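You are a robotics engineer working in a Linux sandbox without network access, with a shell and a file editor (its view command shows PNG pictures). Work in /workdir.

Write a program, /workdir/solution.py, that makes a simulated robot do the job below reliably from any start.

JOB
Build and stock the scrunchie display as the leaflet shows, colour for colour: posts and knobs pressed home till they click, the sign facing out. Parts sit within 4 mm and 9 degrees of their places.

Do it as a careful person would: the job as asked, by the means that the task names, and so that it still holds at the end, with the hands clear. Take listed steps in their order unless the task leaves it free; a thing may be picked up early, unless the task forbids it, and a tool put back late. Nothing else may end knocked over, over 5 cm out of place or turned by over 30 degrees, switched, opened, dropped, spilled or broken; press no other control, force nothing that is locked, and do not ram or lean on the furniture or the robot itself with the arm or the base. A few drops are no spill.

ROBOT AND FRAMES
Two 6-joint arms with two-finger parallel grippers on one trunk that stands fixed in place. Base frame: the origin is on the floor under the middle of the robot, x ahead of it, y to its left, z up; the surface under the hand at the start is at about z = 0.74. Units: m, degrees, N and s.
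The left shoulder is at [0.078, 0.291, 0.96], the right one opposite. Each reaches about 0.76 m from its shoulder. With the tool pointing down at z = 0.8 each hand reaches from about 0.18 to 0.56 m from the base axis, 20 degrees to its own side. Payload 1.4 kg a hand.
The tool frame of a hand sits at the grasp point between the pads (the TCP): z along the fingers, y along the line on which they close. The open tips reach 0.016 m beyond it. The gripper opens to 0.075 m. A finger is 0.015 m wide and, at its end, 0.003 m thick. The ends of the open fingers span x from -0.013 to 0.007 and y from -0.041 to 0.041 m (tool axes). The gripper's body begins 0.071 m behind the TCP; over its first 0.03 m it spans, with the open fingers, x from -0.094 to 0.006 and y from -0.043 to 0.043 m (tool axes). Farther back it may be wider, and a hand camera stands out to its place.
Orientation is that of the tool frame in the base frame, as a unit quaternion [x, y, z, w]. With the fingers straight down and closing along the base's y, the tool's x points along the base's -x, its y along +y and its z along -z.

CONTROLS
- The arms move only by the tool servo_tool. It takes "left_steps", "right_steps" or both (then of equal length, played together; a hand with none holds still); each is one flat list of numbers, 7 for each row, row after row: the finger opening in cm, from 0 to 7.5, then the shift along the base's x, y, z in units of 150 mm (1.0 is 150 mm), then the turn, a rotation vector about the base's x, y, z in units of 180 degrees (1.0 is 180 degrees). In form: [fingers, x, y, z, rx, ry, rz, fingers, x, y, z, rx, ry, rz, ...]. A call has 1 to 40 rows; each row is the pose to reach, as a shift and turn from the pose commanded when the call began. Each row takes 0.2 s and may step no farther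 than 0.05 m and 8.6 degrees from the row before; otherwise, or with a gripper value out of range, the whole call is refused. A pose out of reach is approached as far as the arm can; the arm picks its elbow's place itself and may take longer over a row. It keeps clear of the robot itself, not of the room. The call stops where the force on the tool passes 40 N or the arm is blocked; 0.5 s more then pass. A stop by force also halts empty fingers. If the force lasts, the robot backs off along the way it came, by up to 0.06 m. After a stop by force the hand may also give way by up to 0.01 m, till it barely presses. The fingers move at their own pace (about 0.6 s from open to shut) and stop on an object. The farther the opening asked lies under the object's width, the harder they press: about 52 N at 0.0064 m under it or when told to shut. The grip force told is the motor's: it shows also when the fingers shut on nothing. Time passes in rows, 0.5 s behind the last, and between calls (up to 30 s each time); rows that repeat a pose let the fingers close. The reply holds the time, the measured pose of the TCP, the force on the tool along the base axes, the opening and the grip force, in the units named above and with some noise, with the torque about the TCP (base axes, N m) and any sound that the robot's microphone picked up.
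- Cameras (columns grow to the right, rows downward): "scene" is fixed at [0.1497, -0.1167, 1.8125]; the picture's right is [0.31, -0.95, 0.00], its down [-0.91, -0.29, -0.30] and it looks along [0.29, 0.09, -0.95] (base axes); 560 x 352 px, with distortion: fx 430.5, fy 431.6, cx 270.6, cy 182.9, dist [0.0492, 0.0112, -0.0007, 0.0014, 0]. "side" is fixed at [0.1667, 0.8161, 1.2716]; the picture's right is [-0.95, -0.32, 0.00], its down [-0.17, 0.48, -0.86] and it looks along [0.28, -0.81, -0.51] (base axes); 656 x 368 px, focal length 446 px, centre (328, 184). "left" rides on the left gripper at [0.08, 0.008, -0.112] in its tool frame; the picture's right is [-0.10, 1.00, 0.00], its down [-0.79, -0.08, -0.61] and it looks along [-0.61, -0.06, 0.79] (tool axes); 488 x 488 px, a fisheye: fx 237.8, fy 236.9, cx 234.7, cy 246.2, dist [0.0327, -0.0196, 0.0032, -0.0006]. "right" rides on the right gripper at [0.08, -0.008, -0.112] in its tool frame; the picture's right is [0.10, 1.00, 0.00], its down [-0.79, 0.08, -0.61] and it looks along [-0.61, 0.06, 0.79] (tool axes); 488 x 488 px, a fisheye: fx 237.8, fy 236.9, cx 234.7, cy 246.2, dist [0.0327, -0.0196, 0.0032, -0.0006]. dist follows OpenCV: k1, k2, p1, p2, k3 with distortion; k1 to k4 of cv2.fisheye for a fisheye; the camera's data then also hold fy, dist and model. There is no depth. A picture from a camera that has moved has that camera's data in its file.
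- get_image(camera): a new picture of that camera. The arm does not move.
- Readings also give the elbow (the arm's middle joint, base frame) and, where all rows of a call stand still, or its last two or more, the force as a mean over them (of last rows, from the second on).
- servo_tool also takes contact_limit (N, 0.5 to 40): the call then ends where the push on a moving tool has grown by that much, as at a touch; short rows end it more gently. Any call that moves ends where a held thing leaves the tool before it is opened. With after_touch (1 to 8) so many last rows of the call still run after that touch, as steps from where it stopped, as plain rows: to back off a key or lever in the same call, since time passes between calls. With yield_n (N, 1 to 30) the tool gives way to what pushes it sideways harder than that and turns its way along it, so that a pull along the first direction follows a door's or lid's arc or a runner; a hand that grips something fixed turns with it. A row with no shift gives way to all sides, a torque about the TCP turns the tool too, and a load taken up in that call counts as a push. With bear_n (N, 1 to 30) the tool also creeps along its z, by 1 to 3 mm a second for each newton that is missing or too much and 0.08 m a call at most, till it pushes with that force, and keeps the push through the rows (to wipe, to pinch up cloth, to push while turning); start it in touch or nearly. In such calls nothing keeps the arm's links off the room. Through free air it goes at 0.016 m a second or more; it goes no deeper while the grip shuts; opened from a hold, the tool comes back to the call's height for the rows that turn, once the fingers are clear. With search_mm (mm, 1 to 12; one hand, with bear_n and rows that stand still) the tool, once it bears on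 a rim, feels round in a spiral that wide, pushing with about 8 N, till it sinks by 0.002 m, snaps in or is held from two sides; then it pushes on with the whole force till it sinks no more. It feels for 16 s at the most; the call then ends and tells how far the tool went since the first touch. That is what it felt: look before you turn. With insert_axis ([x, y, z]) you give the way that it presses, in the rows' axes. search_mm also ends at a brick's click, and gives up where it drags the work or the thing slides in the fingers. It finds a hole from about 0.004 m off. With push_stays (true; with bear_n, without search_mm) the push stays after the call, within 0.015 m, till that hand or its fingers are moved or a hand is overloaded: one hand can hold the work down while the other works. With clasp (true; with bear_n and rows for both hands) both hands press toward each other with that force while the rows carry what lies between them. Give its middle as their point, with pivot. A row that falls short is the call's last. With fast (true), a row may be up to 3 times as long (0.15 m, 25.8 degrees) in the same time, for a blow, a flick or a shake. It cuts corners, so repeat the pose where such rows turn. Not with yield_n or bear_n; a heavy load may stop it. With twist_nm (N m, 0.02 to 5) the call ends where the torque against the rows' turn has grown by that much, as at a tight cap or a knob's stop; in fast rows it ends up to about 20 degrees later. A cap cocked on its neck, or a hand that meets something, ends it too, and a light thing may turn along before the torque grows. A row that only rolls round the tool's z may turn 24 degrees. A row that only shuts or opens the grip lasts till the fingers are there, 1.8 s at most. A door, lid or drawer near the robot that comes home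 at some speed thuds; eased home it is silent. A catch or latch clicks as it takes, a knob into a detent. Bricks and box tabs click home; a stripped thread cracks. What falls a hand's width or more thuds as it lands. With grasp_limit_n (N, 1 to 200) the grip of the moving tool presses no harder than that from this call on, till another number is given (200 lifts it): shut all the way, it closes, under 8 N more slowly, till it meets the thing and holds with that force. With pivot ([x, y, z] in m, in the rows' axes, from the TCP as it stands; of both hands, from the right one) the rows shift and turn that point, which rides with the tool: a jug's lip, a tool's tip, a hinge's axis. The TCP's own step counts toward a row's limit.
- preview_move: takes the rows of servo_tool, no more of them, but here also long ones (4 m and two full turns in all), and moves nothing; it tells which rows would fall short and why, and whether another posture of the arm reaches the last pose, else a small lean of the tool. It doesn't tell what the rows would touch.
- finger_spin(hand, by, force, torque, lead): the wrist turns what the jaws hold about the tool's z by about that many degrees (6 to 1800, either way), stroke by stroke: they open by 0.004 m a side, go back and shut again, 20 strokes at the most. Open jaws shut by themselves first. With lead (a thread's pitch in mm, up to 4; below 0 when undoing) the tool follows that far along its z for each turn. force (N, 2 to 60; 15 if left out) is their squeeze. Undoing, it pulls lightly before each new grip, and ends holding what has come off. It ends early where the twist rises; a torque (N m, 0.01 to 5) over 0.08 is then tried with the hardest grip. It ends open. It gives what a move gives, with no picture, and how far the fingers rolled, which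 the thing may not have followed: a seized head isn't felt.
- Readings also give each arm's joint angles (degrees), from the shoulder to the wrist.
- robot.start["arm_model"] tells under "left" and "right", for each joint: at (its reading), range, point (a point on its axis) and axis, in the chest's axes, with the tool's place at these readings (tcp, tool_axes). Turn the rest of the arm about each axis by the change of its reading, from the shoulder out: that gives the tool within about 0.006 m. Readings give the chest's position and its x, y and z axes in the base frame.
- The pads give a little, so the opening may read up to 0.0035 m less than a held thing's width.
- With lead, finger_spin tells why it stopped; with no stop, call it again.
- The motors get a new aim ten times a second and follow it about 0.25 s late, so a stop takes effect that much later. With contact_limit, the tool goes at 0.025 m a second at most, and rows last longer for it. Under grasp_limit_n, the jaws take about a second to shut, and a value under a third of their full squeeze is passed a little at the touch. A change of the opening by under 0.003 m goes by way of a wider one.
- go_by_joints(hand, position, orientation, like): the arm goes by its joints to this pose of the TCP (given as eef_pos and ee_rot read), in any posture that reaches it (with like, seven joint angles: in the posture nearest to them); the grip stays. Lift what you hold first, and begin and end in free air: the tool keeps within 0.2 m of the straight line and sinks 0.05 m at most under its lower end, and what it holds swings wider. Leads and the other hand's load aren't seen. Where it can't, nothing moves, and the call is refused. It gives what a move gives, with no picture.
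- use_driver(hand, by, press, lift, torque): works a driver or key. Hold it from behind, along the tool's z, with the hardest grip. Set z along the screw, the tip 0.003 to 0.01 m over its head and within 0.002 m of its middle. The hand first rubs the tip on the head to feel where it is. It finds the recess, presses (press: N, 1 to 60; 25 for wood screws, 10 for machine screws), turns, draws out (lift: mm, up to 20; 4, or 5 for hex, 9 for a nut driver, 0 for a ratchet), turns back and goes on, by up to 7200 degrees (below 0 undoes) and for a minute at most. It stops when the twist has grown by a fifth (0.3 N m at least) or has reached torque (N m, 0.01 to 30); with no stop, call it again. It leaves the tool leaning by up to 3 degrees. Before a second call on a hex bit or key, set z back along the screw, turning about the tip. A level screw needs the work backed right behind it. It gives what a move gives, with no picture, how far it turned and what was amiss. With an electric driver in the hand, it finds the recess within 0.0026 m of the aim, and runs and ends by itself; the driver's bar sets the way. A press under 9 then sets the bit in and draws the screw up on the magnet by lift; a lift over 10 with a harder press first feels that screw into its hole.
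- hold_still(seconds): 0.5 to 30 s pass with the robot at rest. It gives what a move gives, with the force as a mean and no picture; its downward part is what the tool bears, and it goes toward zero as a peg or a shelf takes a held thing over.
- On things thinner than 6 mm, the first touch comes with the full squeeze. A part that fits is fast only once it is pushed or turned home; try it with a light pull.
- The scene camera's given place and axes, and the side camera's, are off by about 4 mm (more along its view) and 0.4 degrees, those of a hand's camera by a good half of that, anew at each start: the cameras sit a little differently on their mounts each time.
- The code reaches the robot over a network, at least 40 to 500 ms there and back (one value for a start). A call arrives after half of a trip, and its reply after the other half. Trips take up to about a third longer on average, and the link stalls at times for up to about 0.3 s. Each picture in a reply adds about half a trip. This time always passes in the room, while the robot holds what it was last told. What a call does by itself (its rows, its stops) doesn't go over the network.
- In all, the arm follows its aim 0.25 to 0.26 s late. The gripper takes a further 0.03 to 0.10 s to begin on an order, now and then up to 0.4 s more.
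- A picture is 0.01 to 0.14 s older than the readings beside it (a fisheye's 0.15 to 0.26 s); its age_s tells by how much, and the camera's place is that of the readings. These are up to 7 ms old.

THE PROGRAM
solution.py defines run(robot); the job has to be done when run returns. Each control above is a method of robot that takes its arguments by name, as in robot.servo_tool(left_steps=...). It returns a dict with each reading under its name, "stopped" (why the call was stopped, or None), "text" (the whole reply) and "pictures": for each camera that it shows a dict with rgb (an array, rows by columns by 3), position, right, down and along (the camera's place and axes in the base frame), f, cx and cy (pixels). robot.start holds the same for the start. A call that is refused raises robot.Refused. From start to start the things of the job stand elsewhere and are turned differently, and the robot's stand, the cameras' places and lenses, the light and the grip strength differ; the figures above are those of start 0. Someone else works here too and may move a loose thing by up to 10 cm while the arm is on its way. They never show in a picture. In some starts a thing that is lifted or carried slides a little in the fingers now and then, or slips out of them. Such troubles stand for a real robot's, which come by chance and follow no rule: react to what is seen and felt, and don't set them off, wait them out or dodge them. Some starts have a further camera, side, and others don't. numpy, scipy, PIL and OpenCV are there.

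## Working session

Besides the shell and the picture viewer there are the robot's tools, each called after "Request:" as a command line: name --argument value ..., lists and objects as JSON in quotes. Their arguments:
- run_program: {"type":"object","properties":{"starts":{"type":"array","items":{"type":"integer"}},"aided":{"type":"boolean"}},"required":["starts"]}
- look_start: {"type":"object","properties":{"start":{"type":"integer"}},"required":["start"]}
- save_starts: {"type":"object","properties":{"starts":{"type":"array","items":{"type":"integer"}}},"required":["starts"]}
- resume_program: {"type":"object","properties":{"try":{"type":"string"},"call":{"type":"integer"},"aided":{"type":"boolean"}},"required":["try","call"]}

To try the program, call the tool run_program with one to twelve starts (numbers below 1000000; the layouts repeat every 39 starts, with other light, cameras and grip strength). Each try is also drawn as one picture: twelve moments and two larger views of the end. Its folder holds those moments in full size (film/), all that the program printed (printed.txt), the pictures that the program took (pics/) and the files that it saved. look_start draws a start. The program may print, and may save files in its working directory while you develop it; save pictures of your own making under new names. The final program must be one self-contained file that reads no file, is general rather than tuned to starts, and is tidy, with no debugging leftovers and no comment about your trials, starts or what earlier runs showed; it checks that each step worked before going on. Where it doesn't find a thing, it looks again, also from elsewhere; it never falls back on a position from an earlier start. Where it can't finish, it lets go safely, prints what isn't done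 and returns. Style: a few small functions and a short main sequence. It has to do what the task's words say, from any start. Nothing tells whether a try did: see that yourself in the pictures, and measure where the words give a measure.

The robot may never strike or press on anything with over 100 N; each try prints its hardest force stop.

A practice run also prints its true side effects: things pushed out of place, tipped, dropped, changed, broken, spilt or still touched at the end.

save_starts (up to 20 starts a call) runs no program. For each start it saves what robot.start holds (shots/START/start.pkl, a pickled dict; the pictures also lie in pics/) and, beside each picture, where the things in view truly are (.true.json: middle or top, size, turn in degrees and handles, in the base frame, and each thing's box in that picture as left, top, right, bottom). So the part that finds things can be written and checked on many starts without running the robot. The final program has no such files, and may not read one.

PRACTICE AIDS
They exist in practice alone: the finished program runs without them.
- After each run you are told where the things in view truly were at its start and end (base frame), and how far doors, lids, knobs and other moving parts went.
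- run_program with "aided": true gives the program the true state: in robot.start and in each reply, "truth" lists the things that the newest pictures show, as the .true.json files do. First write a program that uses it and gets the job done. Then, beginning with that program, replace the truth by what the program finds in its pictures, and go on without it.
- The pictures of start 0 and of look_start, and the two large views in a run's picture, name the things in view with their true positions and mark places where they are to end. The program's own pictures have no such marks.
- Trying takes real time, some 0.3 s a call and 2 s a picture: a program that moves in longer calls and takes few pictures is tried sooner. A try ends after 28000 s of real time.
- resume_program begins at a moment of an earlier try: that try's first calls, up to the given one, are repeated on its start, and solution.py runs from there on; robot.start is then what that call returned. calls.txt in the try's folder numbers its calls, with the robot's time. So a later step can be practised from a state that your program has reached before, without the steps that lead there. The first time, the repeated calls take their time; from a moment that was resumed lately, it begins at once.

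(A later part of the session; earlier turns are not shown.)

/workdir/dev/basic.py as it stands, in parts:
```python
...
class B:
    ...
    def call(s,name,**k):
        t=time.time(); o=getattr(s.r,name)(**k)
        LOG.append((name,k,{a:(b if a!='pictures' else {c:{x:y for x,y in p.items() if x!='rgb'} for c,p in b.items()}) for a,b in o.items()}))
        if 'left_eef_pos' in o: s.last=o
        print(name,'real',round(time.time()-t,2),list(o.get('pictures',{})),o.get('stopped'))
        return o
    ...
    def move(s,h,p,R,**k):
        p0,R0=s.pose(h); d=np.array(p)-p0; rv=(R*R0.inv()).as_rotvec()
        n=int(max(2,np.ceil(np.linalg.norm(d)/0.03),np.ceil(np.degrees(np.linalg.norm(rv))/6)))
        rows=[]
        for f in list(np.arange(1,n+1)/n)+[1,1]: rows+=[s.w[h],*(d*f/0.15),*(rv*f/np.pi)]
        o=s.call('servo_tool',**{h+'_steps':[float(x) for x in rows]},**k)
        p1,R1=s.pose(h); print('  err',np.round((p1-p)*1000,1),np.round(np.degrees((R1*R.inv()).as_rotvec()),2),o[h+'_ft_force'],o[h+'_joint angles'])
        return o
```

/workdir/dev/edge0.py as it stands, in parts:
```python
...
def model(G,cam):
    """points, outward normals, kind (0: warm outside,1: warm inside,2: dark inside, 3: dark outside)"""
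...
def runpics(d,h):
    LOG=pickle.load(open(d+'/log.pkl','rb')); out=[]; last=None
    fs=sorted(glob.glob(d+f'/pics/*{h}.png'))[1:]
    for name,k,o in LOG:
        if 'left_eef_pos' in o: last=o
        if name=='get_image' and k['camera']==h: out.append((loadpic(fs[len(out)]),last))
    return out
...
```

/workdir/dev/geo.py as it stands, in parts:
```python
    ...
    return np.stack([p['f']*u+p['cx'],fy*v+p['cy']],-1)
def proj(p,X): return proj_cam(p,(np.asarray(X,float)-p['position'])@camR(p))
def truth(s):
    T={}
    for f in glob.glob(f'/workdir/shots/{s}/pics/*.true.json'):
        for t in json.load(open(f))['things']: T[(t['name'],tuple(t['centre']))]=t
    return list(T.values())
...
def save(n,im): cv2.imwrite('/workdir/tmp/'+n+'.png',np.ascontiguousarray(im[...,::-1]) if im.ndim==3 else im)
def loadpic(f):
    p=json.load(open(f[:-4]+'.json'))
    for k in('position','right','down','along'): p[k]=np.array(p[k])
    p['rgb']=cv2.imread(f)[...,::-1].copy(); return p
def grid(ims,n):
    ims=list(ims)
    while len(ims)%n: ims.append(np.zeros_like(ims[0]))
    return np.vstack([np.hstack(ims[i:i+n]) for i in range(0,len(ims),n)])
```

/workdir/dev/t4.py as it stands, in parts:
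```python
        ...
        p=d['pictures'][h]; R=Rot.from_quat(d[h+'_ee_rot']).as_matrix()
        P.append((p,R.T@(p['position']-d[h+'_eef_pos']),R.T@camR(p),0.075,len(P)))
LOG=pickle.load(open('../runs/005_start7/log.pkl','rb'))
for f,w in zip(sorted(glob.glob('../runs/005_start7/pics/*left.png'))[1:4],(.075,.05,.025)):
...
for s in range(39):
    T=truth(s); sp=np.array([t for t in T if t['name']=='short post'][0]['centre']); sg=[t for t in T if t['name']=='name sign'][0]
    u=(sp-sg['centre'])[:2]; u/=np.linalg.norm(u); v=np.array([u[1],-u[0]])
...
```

```bash
mkdir -p /workdir/src; cd /workdir/src; cat > a_geom.py <<'E'
import cv2
import numpy as np
from scipy.ndimage import gaussian_filter1d
from scipy.spatial.transform import Rotation

HANDS = {"left": 1, "right": -1}
X, Y, Z = np.eye(3)

# Measures of the parts (m). Every thing has its own frame, with z up when it stands as it should.
TABLE_Z, MAT_Z, PLINTH_Z = 0.740, 0.752, 0.780
MAT_HALF = np.array([0.29, 0.361, 0.006])
PLINTH_HALF = np.array([0.125, 0.055, 0.014])
HOLE_X = {"short": -0.08, "tall": 0.0, "medium": 0.08}
HOLE_Y, HOLE_R = 0.016, 0.006
SLOT_Y, SLOT_HALF = -0.0373, np.array([0.046, 0.003, 0.0])
RACK_HALF = np.array([0.085, 0.018, 0.01])
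SIGN_HALF = np.array([0.045, 0.0025, 0.0225])
POST_LENGTH = {"short": 0.072, "medium": 0.0915, "tall": 0.111}
POST_R, TENON_R, TENON, PEG_R, PEG = 0.008, 0.0057, 0.018, 0.004, 0.009
RING_R, RING_TUBE = 0.0267, 0.009
KNOB_R, KNOB_HALF = 0.0135, 0.012


# ---------------------------------------------------------------- poses and cameras

def unit(v):
    return v / (np.linalg.norm(v, axis=-1, keepdims=True) + 1e-12)


def turn(axis, degrees):
    """Rotation matrices about an axis, for one angle or an array of them."""
    angle = np.radians(np.asarray(degrees, float))[..., None, None]
    k = np.cross(np.eye(3), axis)
    return np.eye(3) + np.sin(angle) * k + (1 - np.cos(angle)) * (k @ k)


def pose(position=(0, 0, 0), rotation=np.eye(3)):
    """4 x 4 poses; position and rotation may be stacks."""
    position = np.asarray(position, float)
    out = np.zeros(np.broadcast_shapes(position.shape[:-1], rotation.shape[:-2]) + (4, 4))
    out[..., :3, :3], out[..., :3, 3], out[..., 3, 3] = rotation, position, 1
    return out


def place(frame, points):
    return np.asarray(points, float) @ np.swapaxes(frame[..., :3, :3], -1, -2) + (
        frame[..., None, :3, 3] if frame.ndim > 2 else frame[:3, 3])


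def inverse(frame):
    return np.linalg.inv(frame)


def nudged(frame, twist):
    """The pose shifted by twist[:3] and turned about its own origin by twist[3:], in the outer axes."""
    return pose(frame[:3, 3] + twist[:3], Rotation.from_rotvec(twist[3:]).as_matrix() @ frame[:3, :3])


def twist_between(a, b):
    return np.r_[b[:3, 3] - a[:3, 3], Rotation.from_matrix(b[:3, :3] @ a[:3, :3].T).as_rotvec()]


def shifted(frame, shift):
    return pose(shift) @ frame


def camera_pose(picture):
    axes = np.array([picture["right"], picture["down"], picture["along"]], float).T
    return pose(picture["position"], Rotation.from_matrix(axes).as_matrix())


def project(picture, camera, points):
    """Pixels of points, for a picture taken from the pose camera."""
    x, y, z = np.moveaxis((points - camera[:3, 3]) @ camera[:3, :3], -1, 0)
    k = picture.get("dist", np.zeros(5))
    if picture.get("model") == "fisheye":
        r = np.hypot(x, y) + 1e-12
        angle = np.minimum(np.arctan2(r, z), 1.7)
        scale = angle * np.polyval([k[3], k[2], k[1], k[0], 1], angle ** 2) / r
        u, v = x * scale, y * scale
    else:
        x, y = x / np.maximum(z, 1e-3), y / np.maximum(z, 1e-3)
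        r2 = np.minimum(x * x + y * y, 1.5)
        scale = np.polyval([k[4], k[1], k[0], 1], r2)
        u = x * scale + 2 * k[2] * x * y + k[3] * (r2 + 2 * x * x)
        v = y * scale + 2 * k[3] * x * y + k[2] * (r2 + 2 * y * y)
    return np.stack([picture["f"] * u + picture["cx"], picture.get("fy", picture["f"]) * v + picture["cy"]], -1)


def sample(image, pixels, outside=0):
    pixels = np.clip(pixels, -9, 9999).astype(np.float32)
    return cv2.remap(image, pixels[..., 0], pixels[..., 1], cv2.INTER_LINEAR, borderValue=outside)


# ---------------------------------------------------------------- the arms' kinematics

UPPER_ARM, FOREARM, ELBOW_BEND = 0.264, 0.2523, 13.76
WRIST_LINK, TCP_FROM_WRIST = 0.074, np.array([0.044, 0.0, 0.1663])
JOINT_LOW = np.array([-148, -88, ELBOW_BEND, -88, 2, -118])
JOINT_HIGH = np.array([173, 118, 175, 88, 178, 118])


def arm_base(hand):
    return np.array([0.06, 0.3 * HANDS[hand], 0.96])


def forward(hand, joints):
    """Tool poses for joint angles (degrees), with a point on each joint's axis and that axis."""
    side = HANDS[hand]
    chain = [(0 * X, -side * Z, 0), (0.02 * X, Y, 0), (UPPER_ARM * Z, Y, ELBOW_BEND), (FOREARM * Z, Y, -ELBOW_BEND),
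             (WRIST_LINK * Z, -side * X, 90), (0 * X, -side * Z, 0)]
    frame, points, axes = pose(arm_base(hand)), [], []
    for k, (link, axis, zero) in enumerate(chain):
        frame = frame @ pose(link, turn(axis, joints[..., k] - zero))
        points.append(frame[..., :3, 3])
        axes.append(frame[..., :3, :3] @ axis)
    return frame @ pose(TCP_FROM_WRIST), np.stack(points, -2), np.stack(axes, -2)


def joints_for(hand, tool):
    """Joint angles for tool poses, and the degrees to spare at the tightest joint (negative: out of reach)."""
    side, rotation = HANDS[hand], tool[..., :3, :3]
    wrist = tool[..., :3, 3] - rotation @ TCP_FROM_WRIST - arm_base(hand)
    heading = np.degrees(np.arctan2(wrist[..., 1], wrist[..., 0]))
    local = turn(Z, -heading) @ rotation
    pitch = np.arctan2(local[..., 0, 2], local[..., 2, 2]) % (2 * np.pi)
    lean = np.degrees(np.arcsin(np.clip(-local[..., 1, 2], -1, 1)))
    roll = np.degrees(np.arctan2(local[..., 1, 0], local[..., 1, 1]))
    out = np.hypot(wrist[..., 0], wrist[..., 1]) - 0.02 - WRIST_LINK * np.sin(pitch)
    up = wrist[..., 2] - WRIST_LINK * np.cos(pitch)
    cosine = (out ** 2 + up ** 2 - UPPER_ARM ** 2 - FOREARM ** 2) / (2 * UPPER_ARM * FOREARM)
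    bend = np.arccos(np.clip(cosine, -1, 1))
    shoulder = np.degrees(np.arctan2(out, up) - np.arctan2(FOREARM * np.sin(bend), UPPER_ARM + FOREARM * np.cos(bend)))
    elbow = np.degrees(bend) + ELBOW_BEND
    joints = np.stack([-side * heading, shoulder, elbow, np.degrees(pitch) - shoulder - elbow,
                       90 - side * lean, -side * roll], -1)
    spare = np.minimum(joints - JOINT_LOW, JOINT_HIGH - joints)
    spare[..., 2] = np.minimum(spare[..., 2] * 0.5 - 6 - 50 * np.maximum(cosine - 1, 0), JOINT_HIGH[2] - elbow)
    return joints, spare.min(-1)


def tool_rotation(yaw, tilt):
    """Fingers down, leaning forward by tilt, with the camera behind them when looking along yaw."""
    return turn(Z, yaw) @ turn(Y, 180 - np.asarray(tilt, float))
E
cat > b_vision.py <<'E'


# ---------------------------------------------------------------- outlines of the things

# How the logarithm of R, G and B changes from the inside of an edge to its outside.
ANY, BRIGHTER, WARMER = np.zeros(3), np.ones(3) / 3, np.array([3.0, -1.8, -1.2])
FINGER_FRONT = np.array([[0.0076, 0.0018, 0.0121], [0.0076, 0.0064, -0.0141], [0.0076, 0.0204, -0.0477]])
FINGER_BACK = np.array([[-0.0179, 0, 0], [-0.038, 0, -0.032]])
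FINGER_ROOT = np.array([[0.007, 0.027, -0.062], [0.007, -0.002, -0.062], [-0.005, 0, 0.016]])


def edge(points, along, outward, cue, slack=0.0):
    """Rows of: point, direction along the edge, outward direction, colour cue, looseness of the model."""
    return np.hstack([np.broadcast_to(part, (len(points), np.size(part) if np.ndim(part) < 2 else 3))
                      for part in (points, along, outward, cue, slack)])


def line(a, b, outward, cue, step, slack=0.0):
    count = max(1, round(np.linalg.norm(b - a) / step))
    return edge(a + (np.arange(count)[:, None] + 0.5) / count * (b - a), unit(b - a), outward, cue, slack)


def spokes(count):
    return turn(Z, np.arange(count) * 360 / count) @ X


def rectangle(centre, half, step, cue_for):
    """The four sides of a level rectangle; cue_for(a point of a side, its outward direction) gives the cue."""
    sides = [(centre + out * half, np.cross(Z, out) * half, out) for out in (X, -X, Y, -Y)]
    return [line(mid - arm, mid + arm, out, cue_for(mid, out), step) for mid, arm, out in sides]


def mat_outline(eye):
    rows = np.vstack(rectangle(0 * Z, MAT_HALF, 0.008, lambda mid, out: WARMER))
    rows[:, 2] = np.where(np.sum((eye - rows[:, :3]) * rows[:, 6:9], 1) > 0, -1, 1) * MAT_HALF[2]
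    return [rows[(rows[:, 6] < 0.5) | (abs(rows[:, 1]) > 0.27)]]


def block_outline(half, eye):
    """The top of a wooden block: warmer than the mat behind it, brighter than its own sides."""
    return rectangle(half * Z, half, 0.005, lambda mid, out: -BRIGHTER if (eye - mid) @ out > 0 else -WARMER)


def plinth_outline(eye, open_holes, open_slot):
    top, ring = PLINTH_HALF * Z, spokes(12)
    rows = block_outline(PLINTH_HALF, eye)
    rows += [edge(top + [HOLE_X[name], HOLE_Y, 0] + HOLE_R * ring, np.cross(Z, ring), ring, BRIGHTER)
             for name in open_holes]
    return rows + rectangle(top + SLOT_Y * Y, SLOT_HALF, 0.004, lambda mid, out: BRIGHTER) * open_slot


def rod_outline(low, high, radius, eye, step):
    across = unit(np.cross(Z, eye))
    return [line(low * Z + out * radius, high * Z + out * radius, out, ANY, step) for out in (across, -across)]


def rim_outline(height, radius, eye, end):
    """The half of a rod's upper (end 1) or lower (end -1) rim that shows against the background."""
    ring = spokes(16)
    ring = ring[ring @ unit(eye * [1, 1, 0]) * end * np.sign(eye[2] - height) < -0.3]
    return [edge(height * Z + radius * ring, np.cross(Z, ring), ring, ANY, 0.0003)]


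def post_outline(length, eye, free_tenon):
    """A post's origin is the middle of the shoulder above its tenon."""
    top = length - TENON
    rows = rod_outline(0.002, top - PEG - 0.002, POST_R, eye, 0.003) + rod_outline(top - 0.004, top, PEG_R, eye, 0.002)
    rows += rim_outline(top - 0.0005, PEG_R, eye, 1) + rim_outline(0, POST_R, eye, -1)
    if free_tenon:
        rows += rod_outline(-TENON + 0.002, -0.006, TENON_R, eye, 0.002) + rim_outline(-TENON + 0.001, TENON_R, eye, -1)
    return rows


def ring_outline(eye):
    ring = spokes(48)
    core, along = ring * (RING_R - RING_TUBE), np.cross(Z, ring)
    out = unit(np.cross(along, eye - core))
    out *= np.sign(np.sum(out * ring, 1))[:, None]
    return [edge(core + RING_TUBE * out, along, out, ANY, 0.0011)]


def knob_outline(eye):
    view = unit(eye)
    side = unit(np.cross(view, X + 0.01 * Y))
    out = spokes(40)[:, :2] @ [side, np.cross(view, side)]
    points = KNOB_R * (out + view * KNOB_R / np.linalg.norm(eye))
    return [edge(points, np.cross(view, out), out, ANY, 0.0002)[abs(points[:, 2]) < KNOB_HALF - 0.002]]


def sign_outline(eye, sunk):
    """The edges between a face that shows and one that does not; sunk is how much of the foot is hidden."""
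    rows = []
    for a, b in ((X, Y), (X, Z), (Y, Z)):
        arm = np.cross(a, b) * SIGN_HALF
        for face, other in [(i * a, j * b) for i in (1, -1) for j in (1, -1)]:
            mid = (face + other) * SIGN_HALF
            if ((eye - mid) @ face > 0) != ((eye - mid) @ other > 0):
                rows.append(line(mid - arm, mid + arm, face + other, ANY, 0.003))
    return [part[part[:, 2] >= sunk - SIGN_HALF[2]] for part in rows]


def finger_outline(opening):
    rows = []
    for side in (1, -1):
        tip, knee, hip = (FINGER_FRONT + Y * opening / 2) * [1, side, 1]
        back = (FINGER_BACK + Y * opening / 2) * [1, side, 1]
        rows += [line(tip, knee, side * Y, BRIGHTER, 0.003), line(knee, hip, side * Y, BRIGHTER, 0.003),
                 line(*back, -side * Y, BRIGHTER, 0.005), line(tip - side * 0.0015 * Y, tip, X + Z, BRIGHTER, 0.0005)]
    return rows


# ---------------------------------------------------------------- matching outlines with a picture

def find_edges(picture, hidden, pixels, normals, cues, reach):
    """Colour steps along the normal of each pixel: their distances from it, and how well each fits the cue (0 to 1)."""
    steps = np.arange(-reach - 3, reach + 4)
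    rays = pixels[:, None] + steps[:, None] * normals[:, None]
    across, rgb = normals[:, None, ::-1] * [1, -1], picture["rgb"].astype(np.float32)
    colour = sum(sample(rgb, rays + k * across) for k in (-1, 0, 1)) / 3
    size = np.linalg.norm(gaussian_filter1d(colour, 0.8, axis=1, order=1), axis=2)
    slope = gaussian_filter1d(np.log(colour + 12), 1.0, axis=1, order=1)
    grey = slope.mean(2)
    fit = np.where(cues.any(1)[:, None], np.einsum("nsc,nc->ns", slope, cues),
                   np.hypot(0.6 * grey, 2.5 * np.linalg.norm(slope - grey[..., None], axis=2)))
    before, here, after = size[:, :-2], size[:, 1:-1], size[:, 2:]
    distance = steps[1:-1] + 0.5 * (before - after) / np.minimum(before - 2 * here + after, -1e-6)
    clear = cv2.dilate(sample(hidden, rays, 1), np.ones((1, 5)))[:, 1:-1] == 0
    peak = (here > before) & (here >= after) & clear
    return np.where(peak, distance, 0), np.clip((fit[:, 1:-1] - 0.02) / 0.08, 0, 1) * peak, clear[:, reach + 2]


def settle(jacobian, covariance, distance, strength, floor):
    """Anneals from the prior's whole range down to the pixel. Returns the weight and the distance of each match."""
    spread = np.sqrt(np.einsum("ij,jk,ik->i", jacobian, covariance, jacobian))
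    step, eye = np.zeros(len(covariance)), np.eye(len(covariance))
    for share in (1.2, 0.9, 0.7, 0.5, 0.35, 0.25, 0.17, 0.12, 0.08, 0.04, 0, 0, 0):
        sigma = np.hypot(share * spread, floor)
        near = strength * np.exp(-0.5 * ((distance - (jacobian @ step)[:, None]) / sigma[:, None]) ** 2)
        total = near.sum(1)
        support = total / (total + 0.15)
        target, weight = np.sum(near * distance, 1) / (total + 1e-9), support / (2.5 * sigma ** 2)
        information = jacobian.T @ (jacobian * weight[:, None])
        gain = np.linalg.solve(eye + covariance @ information, covariance)
        step = gain @ (jacobian.T @ (weight * target))
    return step, information, support


class Belief:
    """One Gaussian over named blocks of unknowns."""

    def __init__(self):
        self.index, self.mean, self.covariance = {}, np.zeros(0), np.zeros((0, 0))

    def __getitem__(self, name):
        return self.mean[self.index[name]]

    def restart(self, name, sd):
        if name not in self.index:
            self.index[name] = len(self.mean) + np.arange(len(sd))
            self.mean, self.covariance = np.pad(self.mean, (0, len(sd))), np.pad(self.covariance, (0, len(sd)))
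        rows = self.index[name]
        self.mean[rows] = self.covariance[rows] = self.covariance[:, rows] = 0
        self.loosen(name, sd)

    def loosen(self, name, sd):
        """sd: a deviation for each unknown, or a matrix whose rows are independent ways to be off."""
        ways = np.diag(sd) if np.ndim(sd) == 1 else sd
        self.covariance[np.ix_(self.index[name], self.index[name])] += ways.T @ ways

    def gain(self, rows, information):
        prior = self.covariance[np.ix_(rows, rows)]
        return self.covariance[:, rows] @ np.linalg.inv(np.eye(len(rows)) + information @ prior)


def spread(shift, lift=0.0, spin=0.0, tip=0.0):
    """Deviations of a pose: level shift and lift (m), spin about z and tip (degrees)."""
    return np.r_[shift, shift, lift, np.radians([tip, tip, spin])]
E
cat > c_world.py <<'E'


# ---------------------------------------------------------------- what the robot knows

class Thing:
    """A part or fixture. Its pose is counted from the tool of the hand that holds it, else from the base."""

    def __init__(self, kind, frame, label=None):
        self.kind, self.frame, self.label = kind, frame, label
        self.hand, self.fitted, self.support = None, False, 0.0


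class World:
    """The poses of the things and the errors of the arms and cameras, estimated together from the pictures."""

    def __init__(self, robot):
        self.robot, self.reading, self.things, self.belief = robot, robot.start, [], Belief()
        self.play = {hand: np.zeros(6) for hand in HANDS}
        self.belief.restart("scene", np.r_[[0.005] * 3, np.radians([0.5] * 3)])
        for hand in HANDS:
            self.belief.restart(hand, np.r_[np.radians([0.4, 1, 1.5, 3, 2.5, 3.5, 1.5, 1.5, 3] + [0.25] * 6),
                                            [0.003] * 3, np.radians([1] * 3)])
            self.belief.restart((hand, "mount"), [0.0022] * 3)
            self.belief.restart((hand, "wobble"), np.zeros(6))

    def call(self, control, **arguments):
        before = {hand: self.joints(hand) for hand in HANDS}
        reply = getattr(self.robot, control)(**arguments)
        if "left_eef_pos" in reply:
            self.reading = reply
            for hand in HANDS:
                self.play[hand] = self.play_after(hand, self.joints(hand) - before[hand])
        return reply

    def play_after(self, hand, change):
        """On which side of its backlash each joint rests (-1 to 1) after a change of the angles."""
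        return np.clip(self.play[hand] + np.sign(change) * np.maximum(abs(change) - 0.1, 0) / 0.2, -1, 1)

    def joints(self, hand):
        return np.delete(self.reading[hand + "_joint angles"], 2)

    def opening(self, hand):
        return self.reading[hand + "_width"]

    def read_tool(self, hand):
        return pose(self.reading[hand + "_eef_pos"], Rotation.from_quat(self.reading[hand + "_ee_rot"]).as_matrix())

    @staticmethod
    def error_terms(hand, joints, play):
        """How zero errors, sag, backlash and a tool offset each move the tool away from where it is read."""
        tool, points, axes = forward(hand, joints)
        levers = tool[:3, 3] - points
        jacobian = np.vstack([np.cross(axes, levers).T, axes.T])
        return np.hstack([jacobian, jacobian[:, 1:4] * np.hypot(*levers[1:4, :2].T), jacobian * play,
                          np.kron(np.eye(2), tool[:3, :3])])

    def error(self, hand, joints):
        terms = self.error_terms(hand, joints, self.play_after(hand, joints - self.joints(hand)))
        return terms @ self.belief[hand] + self.belief[hand, "wobble"]

    def tool(self, hand):
        """Where the tool truly is."""
        return nudged(self.read_tool(hand), self.error(hand, self.joints(hand)))

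    def add(self, kind, frame, sd, label=None):
        thing = Thing(kind, frame, label)
        self.things.append(thing)
        self.put(thing, frame, sd)
        return thing

    def put(self, thing, frame, sd, hand=None):
        thing.frame, thing.hand = frame, hand
        self.belief.restart(thing, np.zeros(6))
        self.belief.loosen(thing, sd)

    def own_pose(self, thing):
        return nudged(thing.frame, self.belief[thing])

    def where(self, thing):
        return self.tool(thing.hand) @ self.own_pose(thing) if thing.hand else self.own_pose(thing)

    def all(self, kind, label=None):
        return [thing for thing in self.things if thing.kind == kind and label in (None, thing.label)]

    def one(self, kind, label=None):
        return self.all(kind, label)[0]

    def outline(self, thing, eye):
        if thing.kind == "plinth":
            filled = [post.label for post in self.all("post") if post.fitted]
            return plinth_outline(eye, [name for name in HOLE_X if name not in filled],
                                  not any(sign.fitted for sign in self.all("sign")))
        if thing.kind == "post":
            return post_outline(POST_LENGTH[thing.label], eye, bool(thing.hand))
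        if thing.kind == "sign":
            return sign_outline(eye, 0 if thing.hand else 0.012)
        if thing.kind == "rack":
            return block_outline(RACK_HALF, eye)
        return {"mat": mat_outline, "ring": ring_outline, "knob": knob_outline}[thing.kind](eye)

    def camera(self, name, picture):
        """Where the camera truly stood for this picture, which must be from the present moment."""
        if name not in HANDS:
            return nudged(camera_pose(picture), self.belief[name])
        mount = inverse(self.read_tool(name)) @ camera_pose(picture)
        return self.tool(name) @ shifted(mount, self.belief[name, "mount"])

    def hidden(self, name, picture, with_fingers=True):
        """The pixels outside the lens's circle or behind the hand."""
        mask = np.zeros(picture["rgb"].shape[:2], np.float32)
        if name in HANDS:
            rows, columns = np.indices(mask.shape)
            mask[np.hypot(columns - picture["cx"], rows - picture["cy"]) > 1.09 * picture["f"]] = 1
            camera, half = inverse(self.tool(name)) @ self.camera(name, picture), self.opening(name) / 2
            finger = np.vstack([FINGER_FRONT, FINGER_BACK, FINGER_ROOT]) + half * Y
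            shapes = [np.array([[x, y, z] for x, z in ((0.007, -0.06), (-0.01, -0.16), (-0.09, -0.08))
                                for y in (-half - 0.025, half + 0.025)])]
            for shape in shapes + [finger, finger * [1, -1, 1]] * with_fingers:
                cv2.fillConvexPoly(mask, cv2.convexHull(project(picture, camera, shape).round().astype(np.int32)), 1)
        return cv2.dilate(mask, np.ones((3, 3)))

    def edge_terms(self, name, picture, thing):
        """For a thing's edge points (thing None: the fingers): pixels, normals, model rows and, for each block
        of unknowns, how it moves the points along their normals."""
        camera = self.camera(name, picture)
        frame = self.where(thing) if thing else self.tool(name)
        rows = np.vstack(self.outline(thing, place(inverse(frame), camera[:3, 3])) if thing
                         else finger_outline(self.opening(name)))
        points = place(frame, rows[:, :3])
        pixels = project(picture, camera, points)
        slopes = np.stack([project(picture, camera, points + 1e-5 * axis) - pixels for axis in (X, Y, Z)], 1) / 1e-5
        along, outward = (np.einsum("ni,nij->nj", rows[:, k:k + 3] @ frame[:3, :3].T, slopes) for k in (3, 6))
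        normals = unit(along[:, ::-1] * [1, -1])
        normals *= np.sign(np.sum(normals * outward, 1))[:, None]
        pull = np.einsum("nij,nj->ni", slopes, normals)

        def about(origin):
            return np.hstack([pull, np.cross(points - origin[:3, 3], pull)])

        terms = {}
        if name in HANDS:
            tool = self.tool(name)
            terms[name, "mount"] = -pull @ tool[:3, :3]
            if thing and thing.hand:
                terms[thing] = about(frame) @ np.kron(np.eye(2), tool[:3, :3])
            elif thing:
                terms.update({thing: about(frame), (name, "wobble"): -about(tool),
                              name: -about(tool) @ self.error_terms(name, self.joints(name), self.play[name])})
        else:
            terms.update({thing: about(frame), name: -about(camera)})
        return pixels, normals, rows[:, 9:12], np.hypot(0.7, rows[:, 12] * np.linalg.norm(pull, axis=1)), terms

    def match(self, name, picture, things):
        """Updates all the estimates from one picture of these things (None among them: the fingers)."""
        belief, start, masks = self.belief, self.belief.mean.copy(), {}
        for narrowing in (1.0, 0.06):
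            parts = [self.edge_terms(name, picture, thing) for thing in things]
            columns = np.unique(np.concatenate([belief.index[key] for part in parts for key in part[4]]))
            prior = belief.covariance[np.ix_(columns, columns)]
            found = []
            for thing, (pixels, normals, cues, floor, terms) in zip(things, parts):
                jacobian = np.zeros((len(pixels), len(belief.mean)))
                for key, block in terms.items():
                    jacobian[:, belief.index[key]] = block
                if bool(thing) not in masks:
                    masks[bool(thing)] = self.hidden(name, picture, bool(thing))
                distance, strength, clear = find_edges(picture, masks[bool(thing)], pixels, normals, cues, 30)
                done = jacobian @ (belief.mean - start)
                found.append((jacobian[:, columns], distance + done[:, None], strength, floor, clear))
            jacobian, distance, strength, floor, clear = map(np.concatenate, zip(*found))
            step, information, support = settle(jacobian, prior, distance, strength, floor,
                                                (belief.mean - start)[columns], narrowing)
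            gain = belief.gain(columns, information)
            belief.mean = start + gain @ step
        belief.covariance = belief.covariance - gain @ information @ belief.covariance[columns]
        belief.covariance = (belief.covariance + belief.covariance.T) / 2
        cuts = np.cumsum([len(part[0]) for part in parts])[:-1]
        for thing, share, shows in zip(things, np.split(support, cuts), np.split(clear, cuts)):
            if thing:
                thing.support = share[shows].sum() / max(shows.sum(), 0.25 * len(shows))
        return parts, support, clear
E
python3 - <<'E'
s=open('b_vision.py').read()
old=s[s.index('def settle('):s.index('class Belief')]
new='''def settle(jacobian, covariance, distance, strength, floor, step, narrowing):
    """Pairs edge points with colour steps, from the prior's range down to the pixel.
    Returns the evidence (vector and information matrix) and how well each point is matched."""
    leeway = narrowing * np.sqrt(np.sum(jacobian @ covariance * jacobian, 1))
    for share in (1.2, 0.9, 0.7, 0.5, 0.35, 0.25, 0.17, 0.12, 0.08, 0.04, 0, 0):
        sigma = np.hypot(share * leeway, floor)
        near = strength * np.exp(-0.5 * ((distance - (jacobian @ step)[:, None]) / sigma[:, None]) ** 2)
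        total = near.sum(1)
        support = total / (total + 0.15)
        target, weight = np.sum(near * distance, 1) / (total + 1e-9), support / (2.5 * sigma ** 2)
        evidence, information = jacobian.T @ (weight * target), jacobian.T @ (jacobian * weight[:, None])
        step = np.linalg.solve(np.eye(len(step)) + covariance @ information, covariance @ evidence)
    return evidence, information, support


'''
open('b_vision.py','w').write(s.replace(old,new))
s=open('c_world.py').read()
s=s.replace("step, information, support = settle(","evidence, information, support = settle(").replace("start + gain @ step","start + gain @ evidence")
open('c_world.py','w').write(s)
E
cat > ../dev/build.py <<'E'
import glob
def source(): return ''.join(open(f).read() for f in sorted(glob.glob('/workdir/src/?_*.py')))
if __name__=='__main__': open('/workdir/dev/lib.py','w').write(source())
E
cd ../dev; python3 build.py; cat > dbg.py <<'E'
from lib import *
import geo, pickle, glob, json
def from_truth(w,T,noise=0.0,rng=np.random.default_rng(0)):
    g=lambda n:[t for t in T if t['name']==n]
    sp=np.array(g('short post')[0]['centre']); u=unit((sp-g('name sign')[0]['centre'])*[1,1,0]); R=np.array([[u[1],-u[0],0],u,Z]).T
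    nz=lambda:rng.normal(size=3)*[noise,noise,0]
    w.add('mat',pose(sp*[1,1,0]+R@[-0.025,-0.039,0.746]+nz(),R),spread(max(noise,0.001),0,0.5))
    t=g('display plinth')[0]; w.add('plinth',pose(t['centre']+nz(),turn(Z,t['yaw'])),spread(max(noise,0.001),0,1.5))
    w.add('rack',pose(sp*[1,1,0]+[0,0,0.762]+nz(),R@turn(Z,-90)),spread(max(noise,0.001),0,1.5))
    for t in T:
        c=np.array(t['centre'])+nz(); n=t['name']; s=spread(max(noise,0.001))
        if 'scrunchie' in n: w.add('ring',pose(c),s,n.split()[0])
        if n=='post knob': w.add('knob',pose(c),s)
        if n=='name sign': w.add('sign',pose(c,R@turn(Z,-90)),spread(max(noise,0.001),0,1.5))
        if n.endswith(' post'): w.add('post',pose([c[0],c[1],0.772]),s,n.split()[0])
def overlay(w,name,pic,things,z=2):
    im=cv2.resize(pic['rgb'],None,fx=z,fy=z,interpolation=cv2.INTER_CUBIC); mask=w.hidden(name,pic)
    for t in things:
        px,n,cues,floor,_=w.edge_terms(name,pic,t); d,s,clear=find_edges(pic,w.hidden(name,pic,bool(t)),px,n,cues,4)
        ok=(s*np.exp(-0.5*(d/floor[:,None])**2)).sum(1)>0.15
        for u,o,c in zip(px,ok,clear):
            if abs(u).max()<2000: cv2.circle(im,(int((u[0]+.5)*z*8-4),int((u[1]+.5)*z*8-4)),9,(0,255,0) if o else (255,0,0) if c else (0,0,255),-1,cv2.LINE_AA,3)
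    return im
class Replay:
    def __init__(s,d,st):
        s.start=geo.start(st); s.log=pickle.load(open(d+'/log.pkl','rb')); s.fs=sorted(glob.glob(d+'/pics/*.png')); s.fs=[f for f in s.fs if '/000_' not in f]; s.k=0
    def events(s):
        for n,k,o in s.log:
            if n=='get_image': o=dict(o,pictures={k['camera']:geo.loadpic(s.fs[s.k])}); s.k+=1
            s.o=o; yield n,k,o
    def __getattr__(s,n): return lambda **k:s.o
def fmt(tw): return str(np.round(tw[:3]*1000,1))+str(np.round(np.degrees(tw[3:]),2))
E
cat > t5.py <<'E'
from dbg import *
import time
for h in HANDS:
    q=np.random.uniform(JOINT_LOW+15,JOINT_HIGH-5,(2000,6)); q[:,1]=abs(q[:,1])*.6; q[:,0]*=.5; T=forward(h,q)[0]; j,sp=joints_for(h,T); print(np.mean(abs(j-q).max(1)<1e-6))
r=Replay('../runs/004_start28',28); w=World(r); from_truth(w,geo.truth(28),0.005); ims=[]
print(fmt(twist_between(forward('left',w.joints('left'))[0],w.read_tool('left'))))
def see(name,pic,things):
    if name in HANDS: w.belief.restart((name,'wobble'),np.r_[[0.0008]*3,np.radians([0.2]*3)])
    t0=time.time(); a=w.tool(name) if name in HANDS else None
    w.match(name,pic,things)
    if a is not None: print('innov',fmt(twist_between(a,w.tool(name))),'wob',fmt(w.belief[name,'wobble']),round(time.time()-t0,2),' '.join(f'{t.kind[:2]}{t.support:.2f}' for t in things if t))
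see('scene',r.start['pictures']['scene'],[w.one('mat'),w.one('plinth')])
see('left',r.start['pictures']['left'],[None,w.one('mat'),w.one('plinth')])
for n,k,o in r.events():
    w.call(n,**k)
    if n=='get_image':
        pic=o['pictures']['left']; see('left',pic,w.things); ims.append(overlay(w,'left',pic,w.things+[None])[:700])
for t in w.things: print(t.kind,t.label,w.where(t)[:3,3],np.degrees(np.arctan2(w.where(t)[1,0],w.where(t)[0,0])).round(2))
print(np.degrees(w.belief['left'][:15]).round(2),w.belief['left'][15:18],np.degrees(w.belief['left'][18:]),w.belief['left','mount'])
geo.save('a',geo.grid([ims[i] for i in(3,4,5,7)],2))
E
export OMP_NUM_THREADS=1 OPENBLAS_NUM_THREADS=1; python3 t5.py
```

```text
0.9855
0.9875
[ 0.2  0.2 -0. ][-0.01  0.01 -0.  ]
innov [-2.6  4.3  0.8][0.97 1.41 3.82] wob [0.1 0.1 0. ][-0.01  0.02  0.02] 0.1 ma0.82 pl0.80
innov [1.1 0.8 0.3][ 0.1  -0.13  0.  ] wob [-0.2  0.1  0.1][ 0.   -0.03 -0.01] 0.28 ma0.81 pl0.81 ra0.75 ri0.66 ri0.83 ri0.86 ri0.52 ri0.83 ri0.74 ri0.84 ri0.81 ri0.65 si0.38 po0.85 kn0.79 po0.00 kn0.87 po0.81
innov [ 1.1  1.3 -1.1][ 0.   -0.01  0.05] wob [ 0.1  0.1 -0.1][-0.   -0.02  0.  ] 0.23 ma0.83 pl0.85 ra0.78 ri0.83 ri0.81 ri0.80 ri0.61 ri0.81 ri0.74 ri0.83 ri0.00 ri0.70 si0.00 po0.86 kn0.80 po0.55 kn0.87 po0.81
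innov [ 1.  -0.4  0. ][-0.16 -0.12  0.  ] wob [ 0.1 -0.1  0. ][-0.02  0.    0.01] 0.19 ma0.80 pl0.83 ra0.76 ri0.00 ri0.81 ri0.69 ri0.63 ri0.73 ri0.73 ri0.82 ri0.00 ri0.71 si0.26 po0.00 kn0.81 po0.83 kn0.87 po0.32
innov [ 0.5 -2.  -0.9][ 0.26  0.08 -0.19] wob [ 0.5 -0.5 -0.1][ 0.15  0.   -0.07] 0.28 ma0.80 pl0.85 ra0.74 ri0.00 ri0.79 ri0.76 ri0.61 ri0.74 ri0.75 ri0.82 ri0.78 ri0.63 si0.00 po0.86 kn0.86 po0.82 kn0.00 po0.17
innov [-1.   0.1 -0.9][-0.08  0.33 -0.11] wob [-0.1  0.1 -0.2][-0.1   0.13 -0.07] 0.22 ma0.80 pl0.83 ra0.73 ri0.00 ri0.78 ri0.00 ri0.65 ri0.71 ri0.00 ri0.78 ri0.83 ri0.00 si0.85 po0.80 kn0.85 po0.83 kn0.00 po0.47
innov [-0.3 -0.2 -1. ][-0.25  0.11 -0.21] wob [ 0.2  0.2 -0.4][-0.06  0.02 -0.11] 0.33 ma0.70 pl0.83 ra0.66 ri0.00 ri0.82 ri0.00 ri0.59 ri0.80 ri0.00 ri0.00 ri0.82 ri0.00 si0.84 po0.82 kn0.82 po0.75 kn0.00 po0.42
innov [ 0.2 -0.2  1.2][ 0.05  0.23 -0.19] wob [-0.   0.1  0.6][ 0.03  0.13 -0.12] 0.32 ma0.56 pl0.00 ra0.64 ri0.00 ri0.00 ri0.00 ri0.00 ri0.00 ri0.00 ri0.00 ri0.80 ri0.00 si0.85 po0.81 kn0.00 po0.80 kn0.00 po0.38
innov [ 0.8 -1.7  0.9][-0.28 -0.32 -0.04] wob [ 0.2 -1.   0.4][-0.18 -0.11 -0.04] 0.32 ma0.67 pl0.86 ra0.62 ri0.55 ri0.00 ri0.82 ri0.00 ri0.82 ri0.00 ri0.79 ri0.00 ri0.75 si0.75 po0.00 kn0.00 po0.82 kn0.00 po0.00
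innov [-0.  -0.6 -0.3][-0.26 -0.12  0.19] wob [-0.  -0.2 -0.2][-0.21 -0.06  0.16] 0.32 ma0.67 pl0.86 ra0.62 ri0.63 ri0.00 ri0.77 ri0.00 ri0.00 ri0.00 ri0.32 ri0.85 ri0.74 si0.80 po0.00 kn0.00 po0.83 kn0.00 po0.00
innov [-0.6  1.9 -2.1][ 0.37 -0.19 -0.13] wob [ 0.   1.1 -1.1][ 0.25 -0.23 -0.14] 0.33 ma0.74 pl0.86 ra0.78 ri0.00 ri0.79 ri0.00 ri0.63 ri0.00 ri0.82 ri0.00 ri0.00 ri0.82 si0.00 po0.81 kn0.00 po0.81 kn0.00 po0.34
mat None [0.5426 0.031  0.746 ] 0.21
plinth None [0.4224 0.0298 0.766 ] -89.83
rack None [0.5678 0.0703 0.762 ] -89.72
ring pink [0.3093 0.4    0.758 ] 0.0
ring green [ 0.4087 -0.1537  0.762 ] 0.0
ring green [0.4341 0.3092 0.762 ] 0.0
ring cream [ 0.4318 -0.2427  0.762 ] 0.0
ring pink [0.5371 0.2322 0.762 ] 0.0
ring gold [ 0.324  -0.1883  0.762 ] 0.0
ring gold [0.4504 0.2098 0.762 ] 0.0
ring green [ 0.5695 -0.2764  0.762 ] 0.0
ring cream [0.3123 0.0984 0.762 ] 0.0
sign None [ 0.5678 -0.0952  0.778 ] -89.39
post short [0.5679 0.0703 0.772 ] 0.0
knob None [ 0.4694 -0.3125  0.764 ] 0.0
post tall [0.5682 0.0096 0.772 ] 0.0
knob None [ 0.3641 -0.3704  0.752 ] 0.0
post medium [0.5575 0.131  0.772 ] 0.0
[-0.51 -0.1  -0.53  2.02  0.44  3.02  1.18  0.52  1.6  -0.22  0.05 -0.03 -0.06  0.05 -0.  ] [-0.0032  0.0005  0.0008] [ 0.2118 -0.1958 -0.2926] [-0.0013  0.0004  0.0038]
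```

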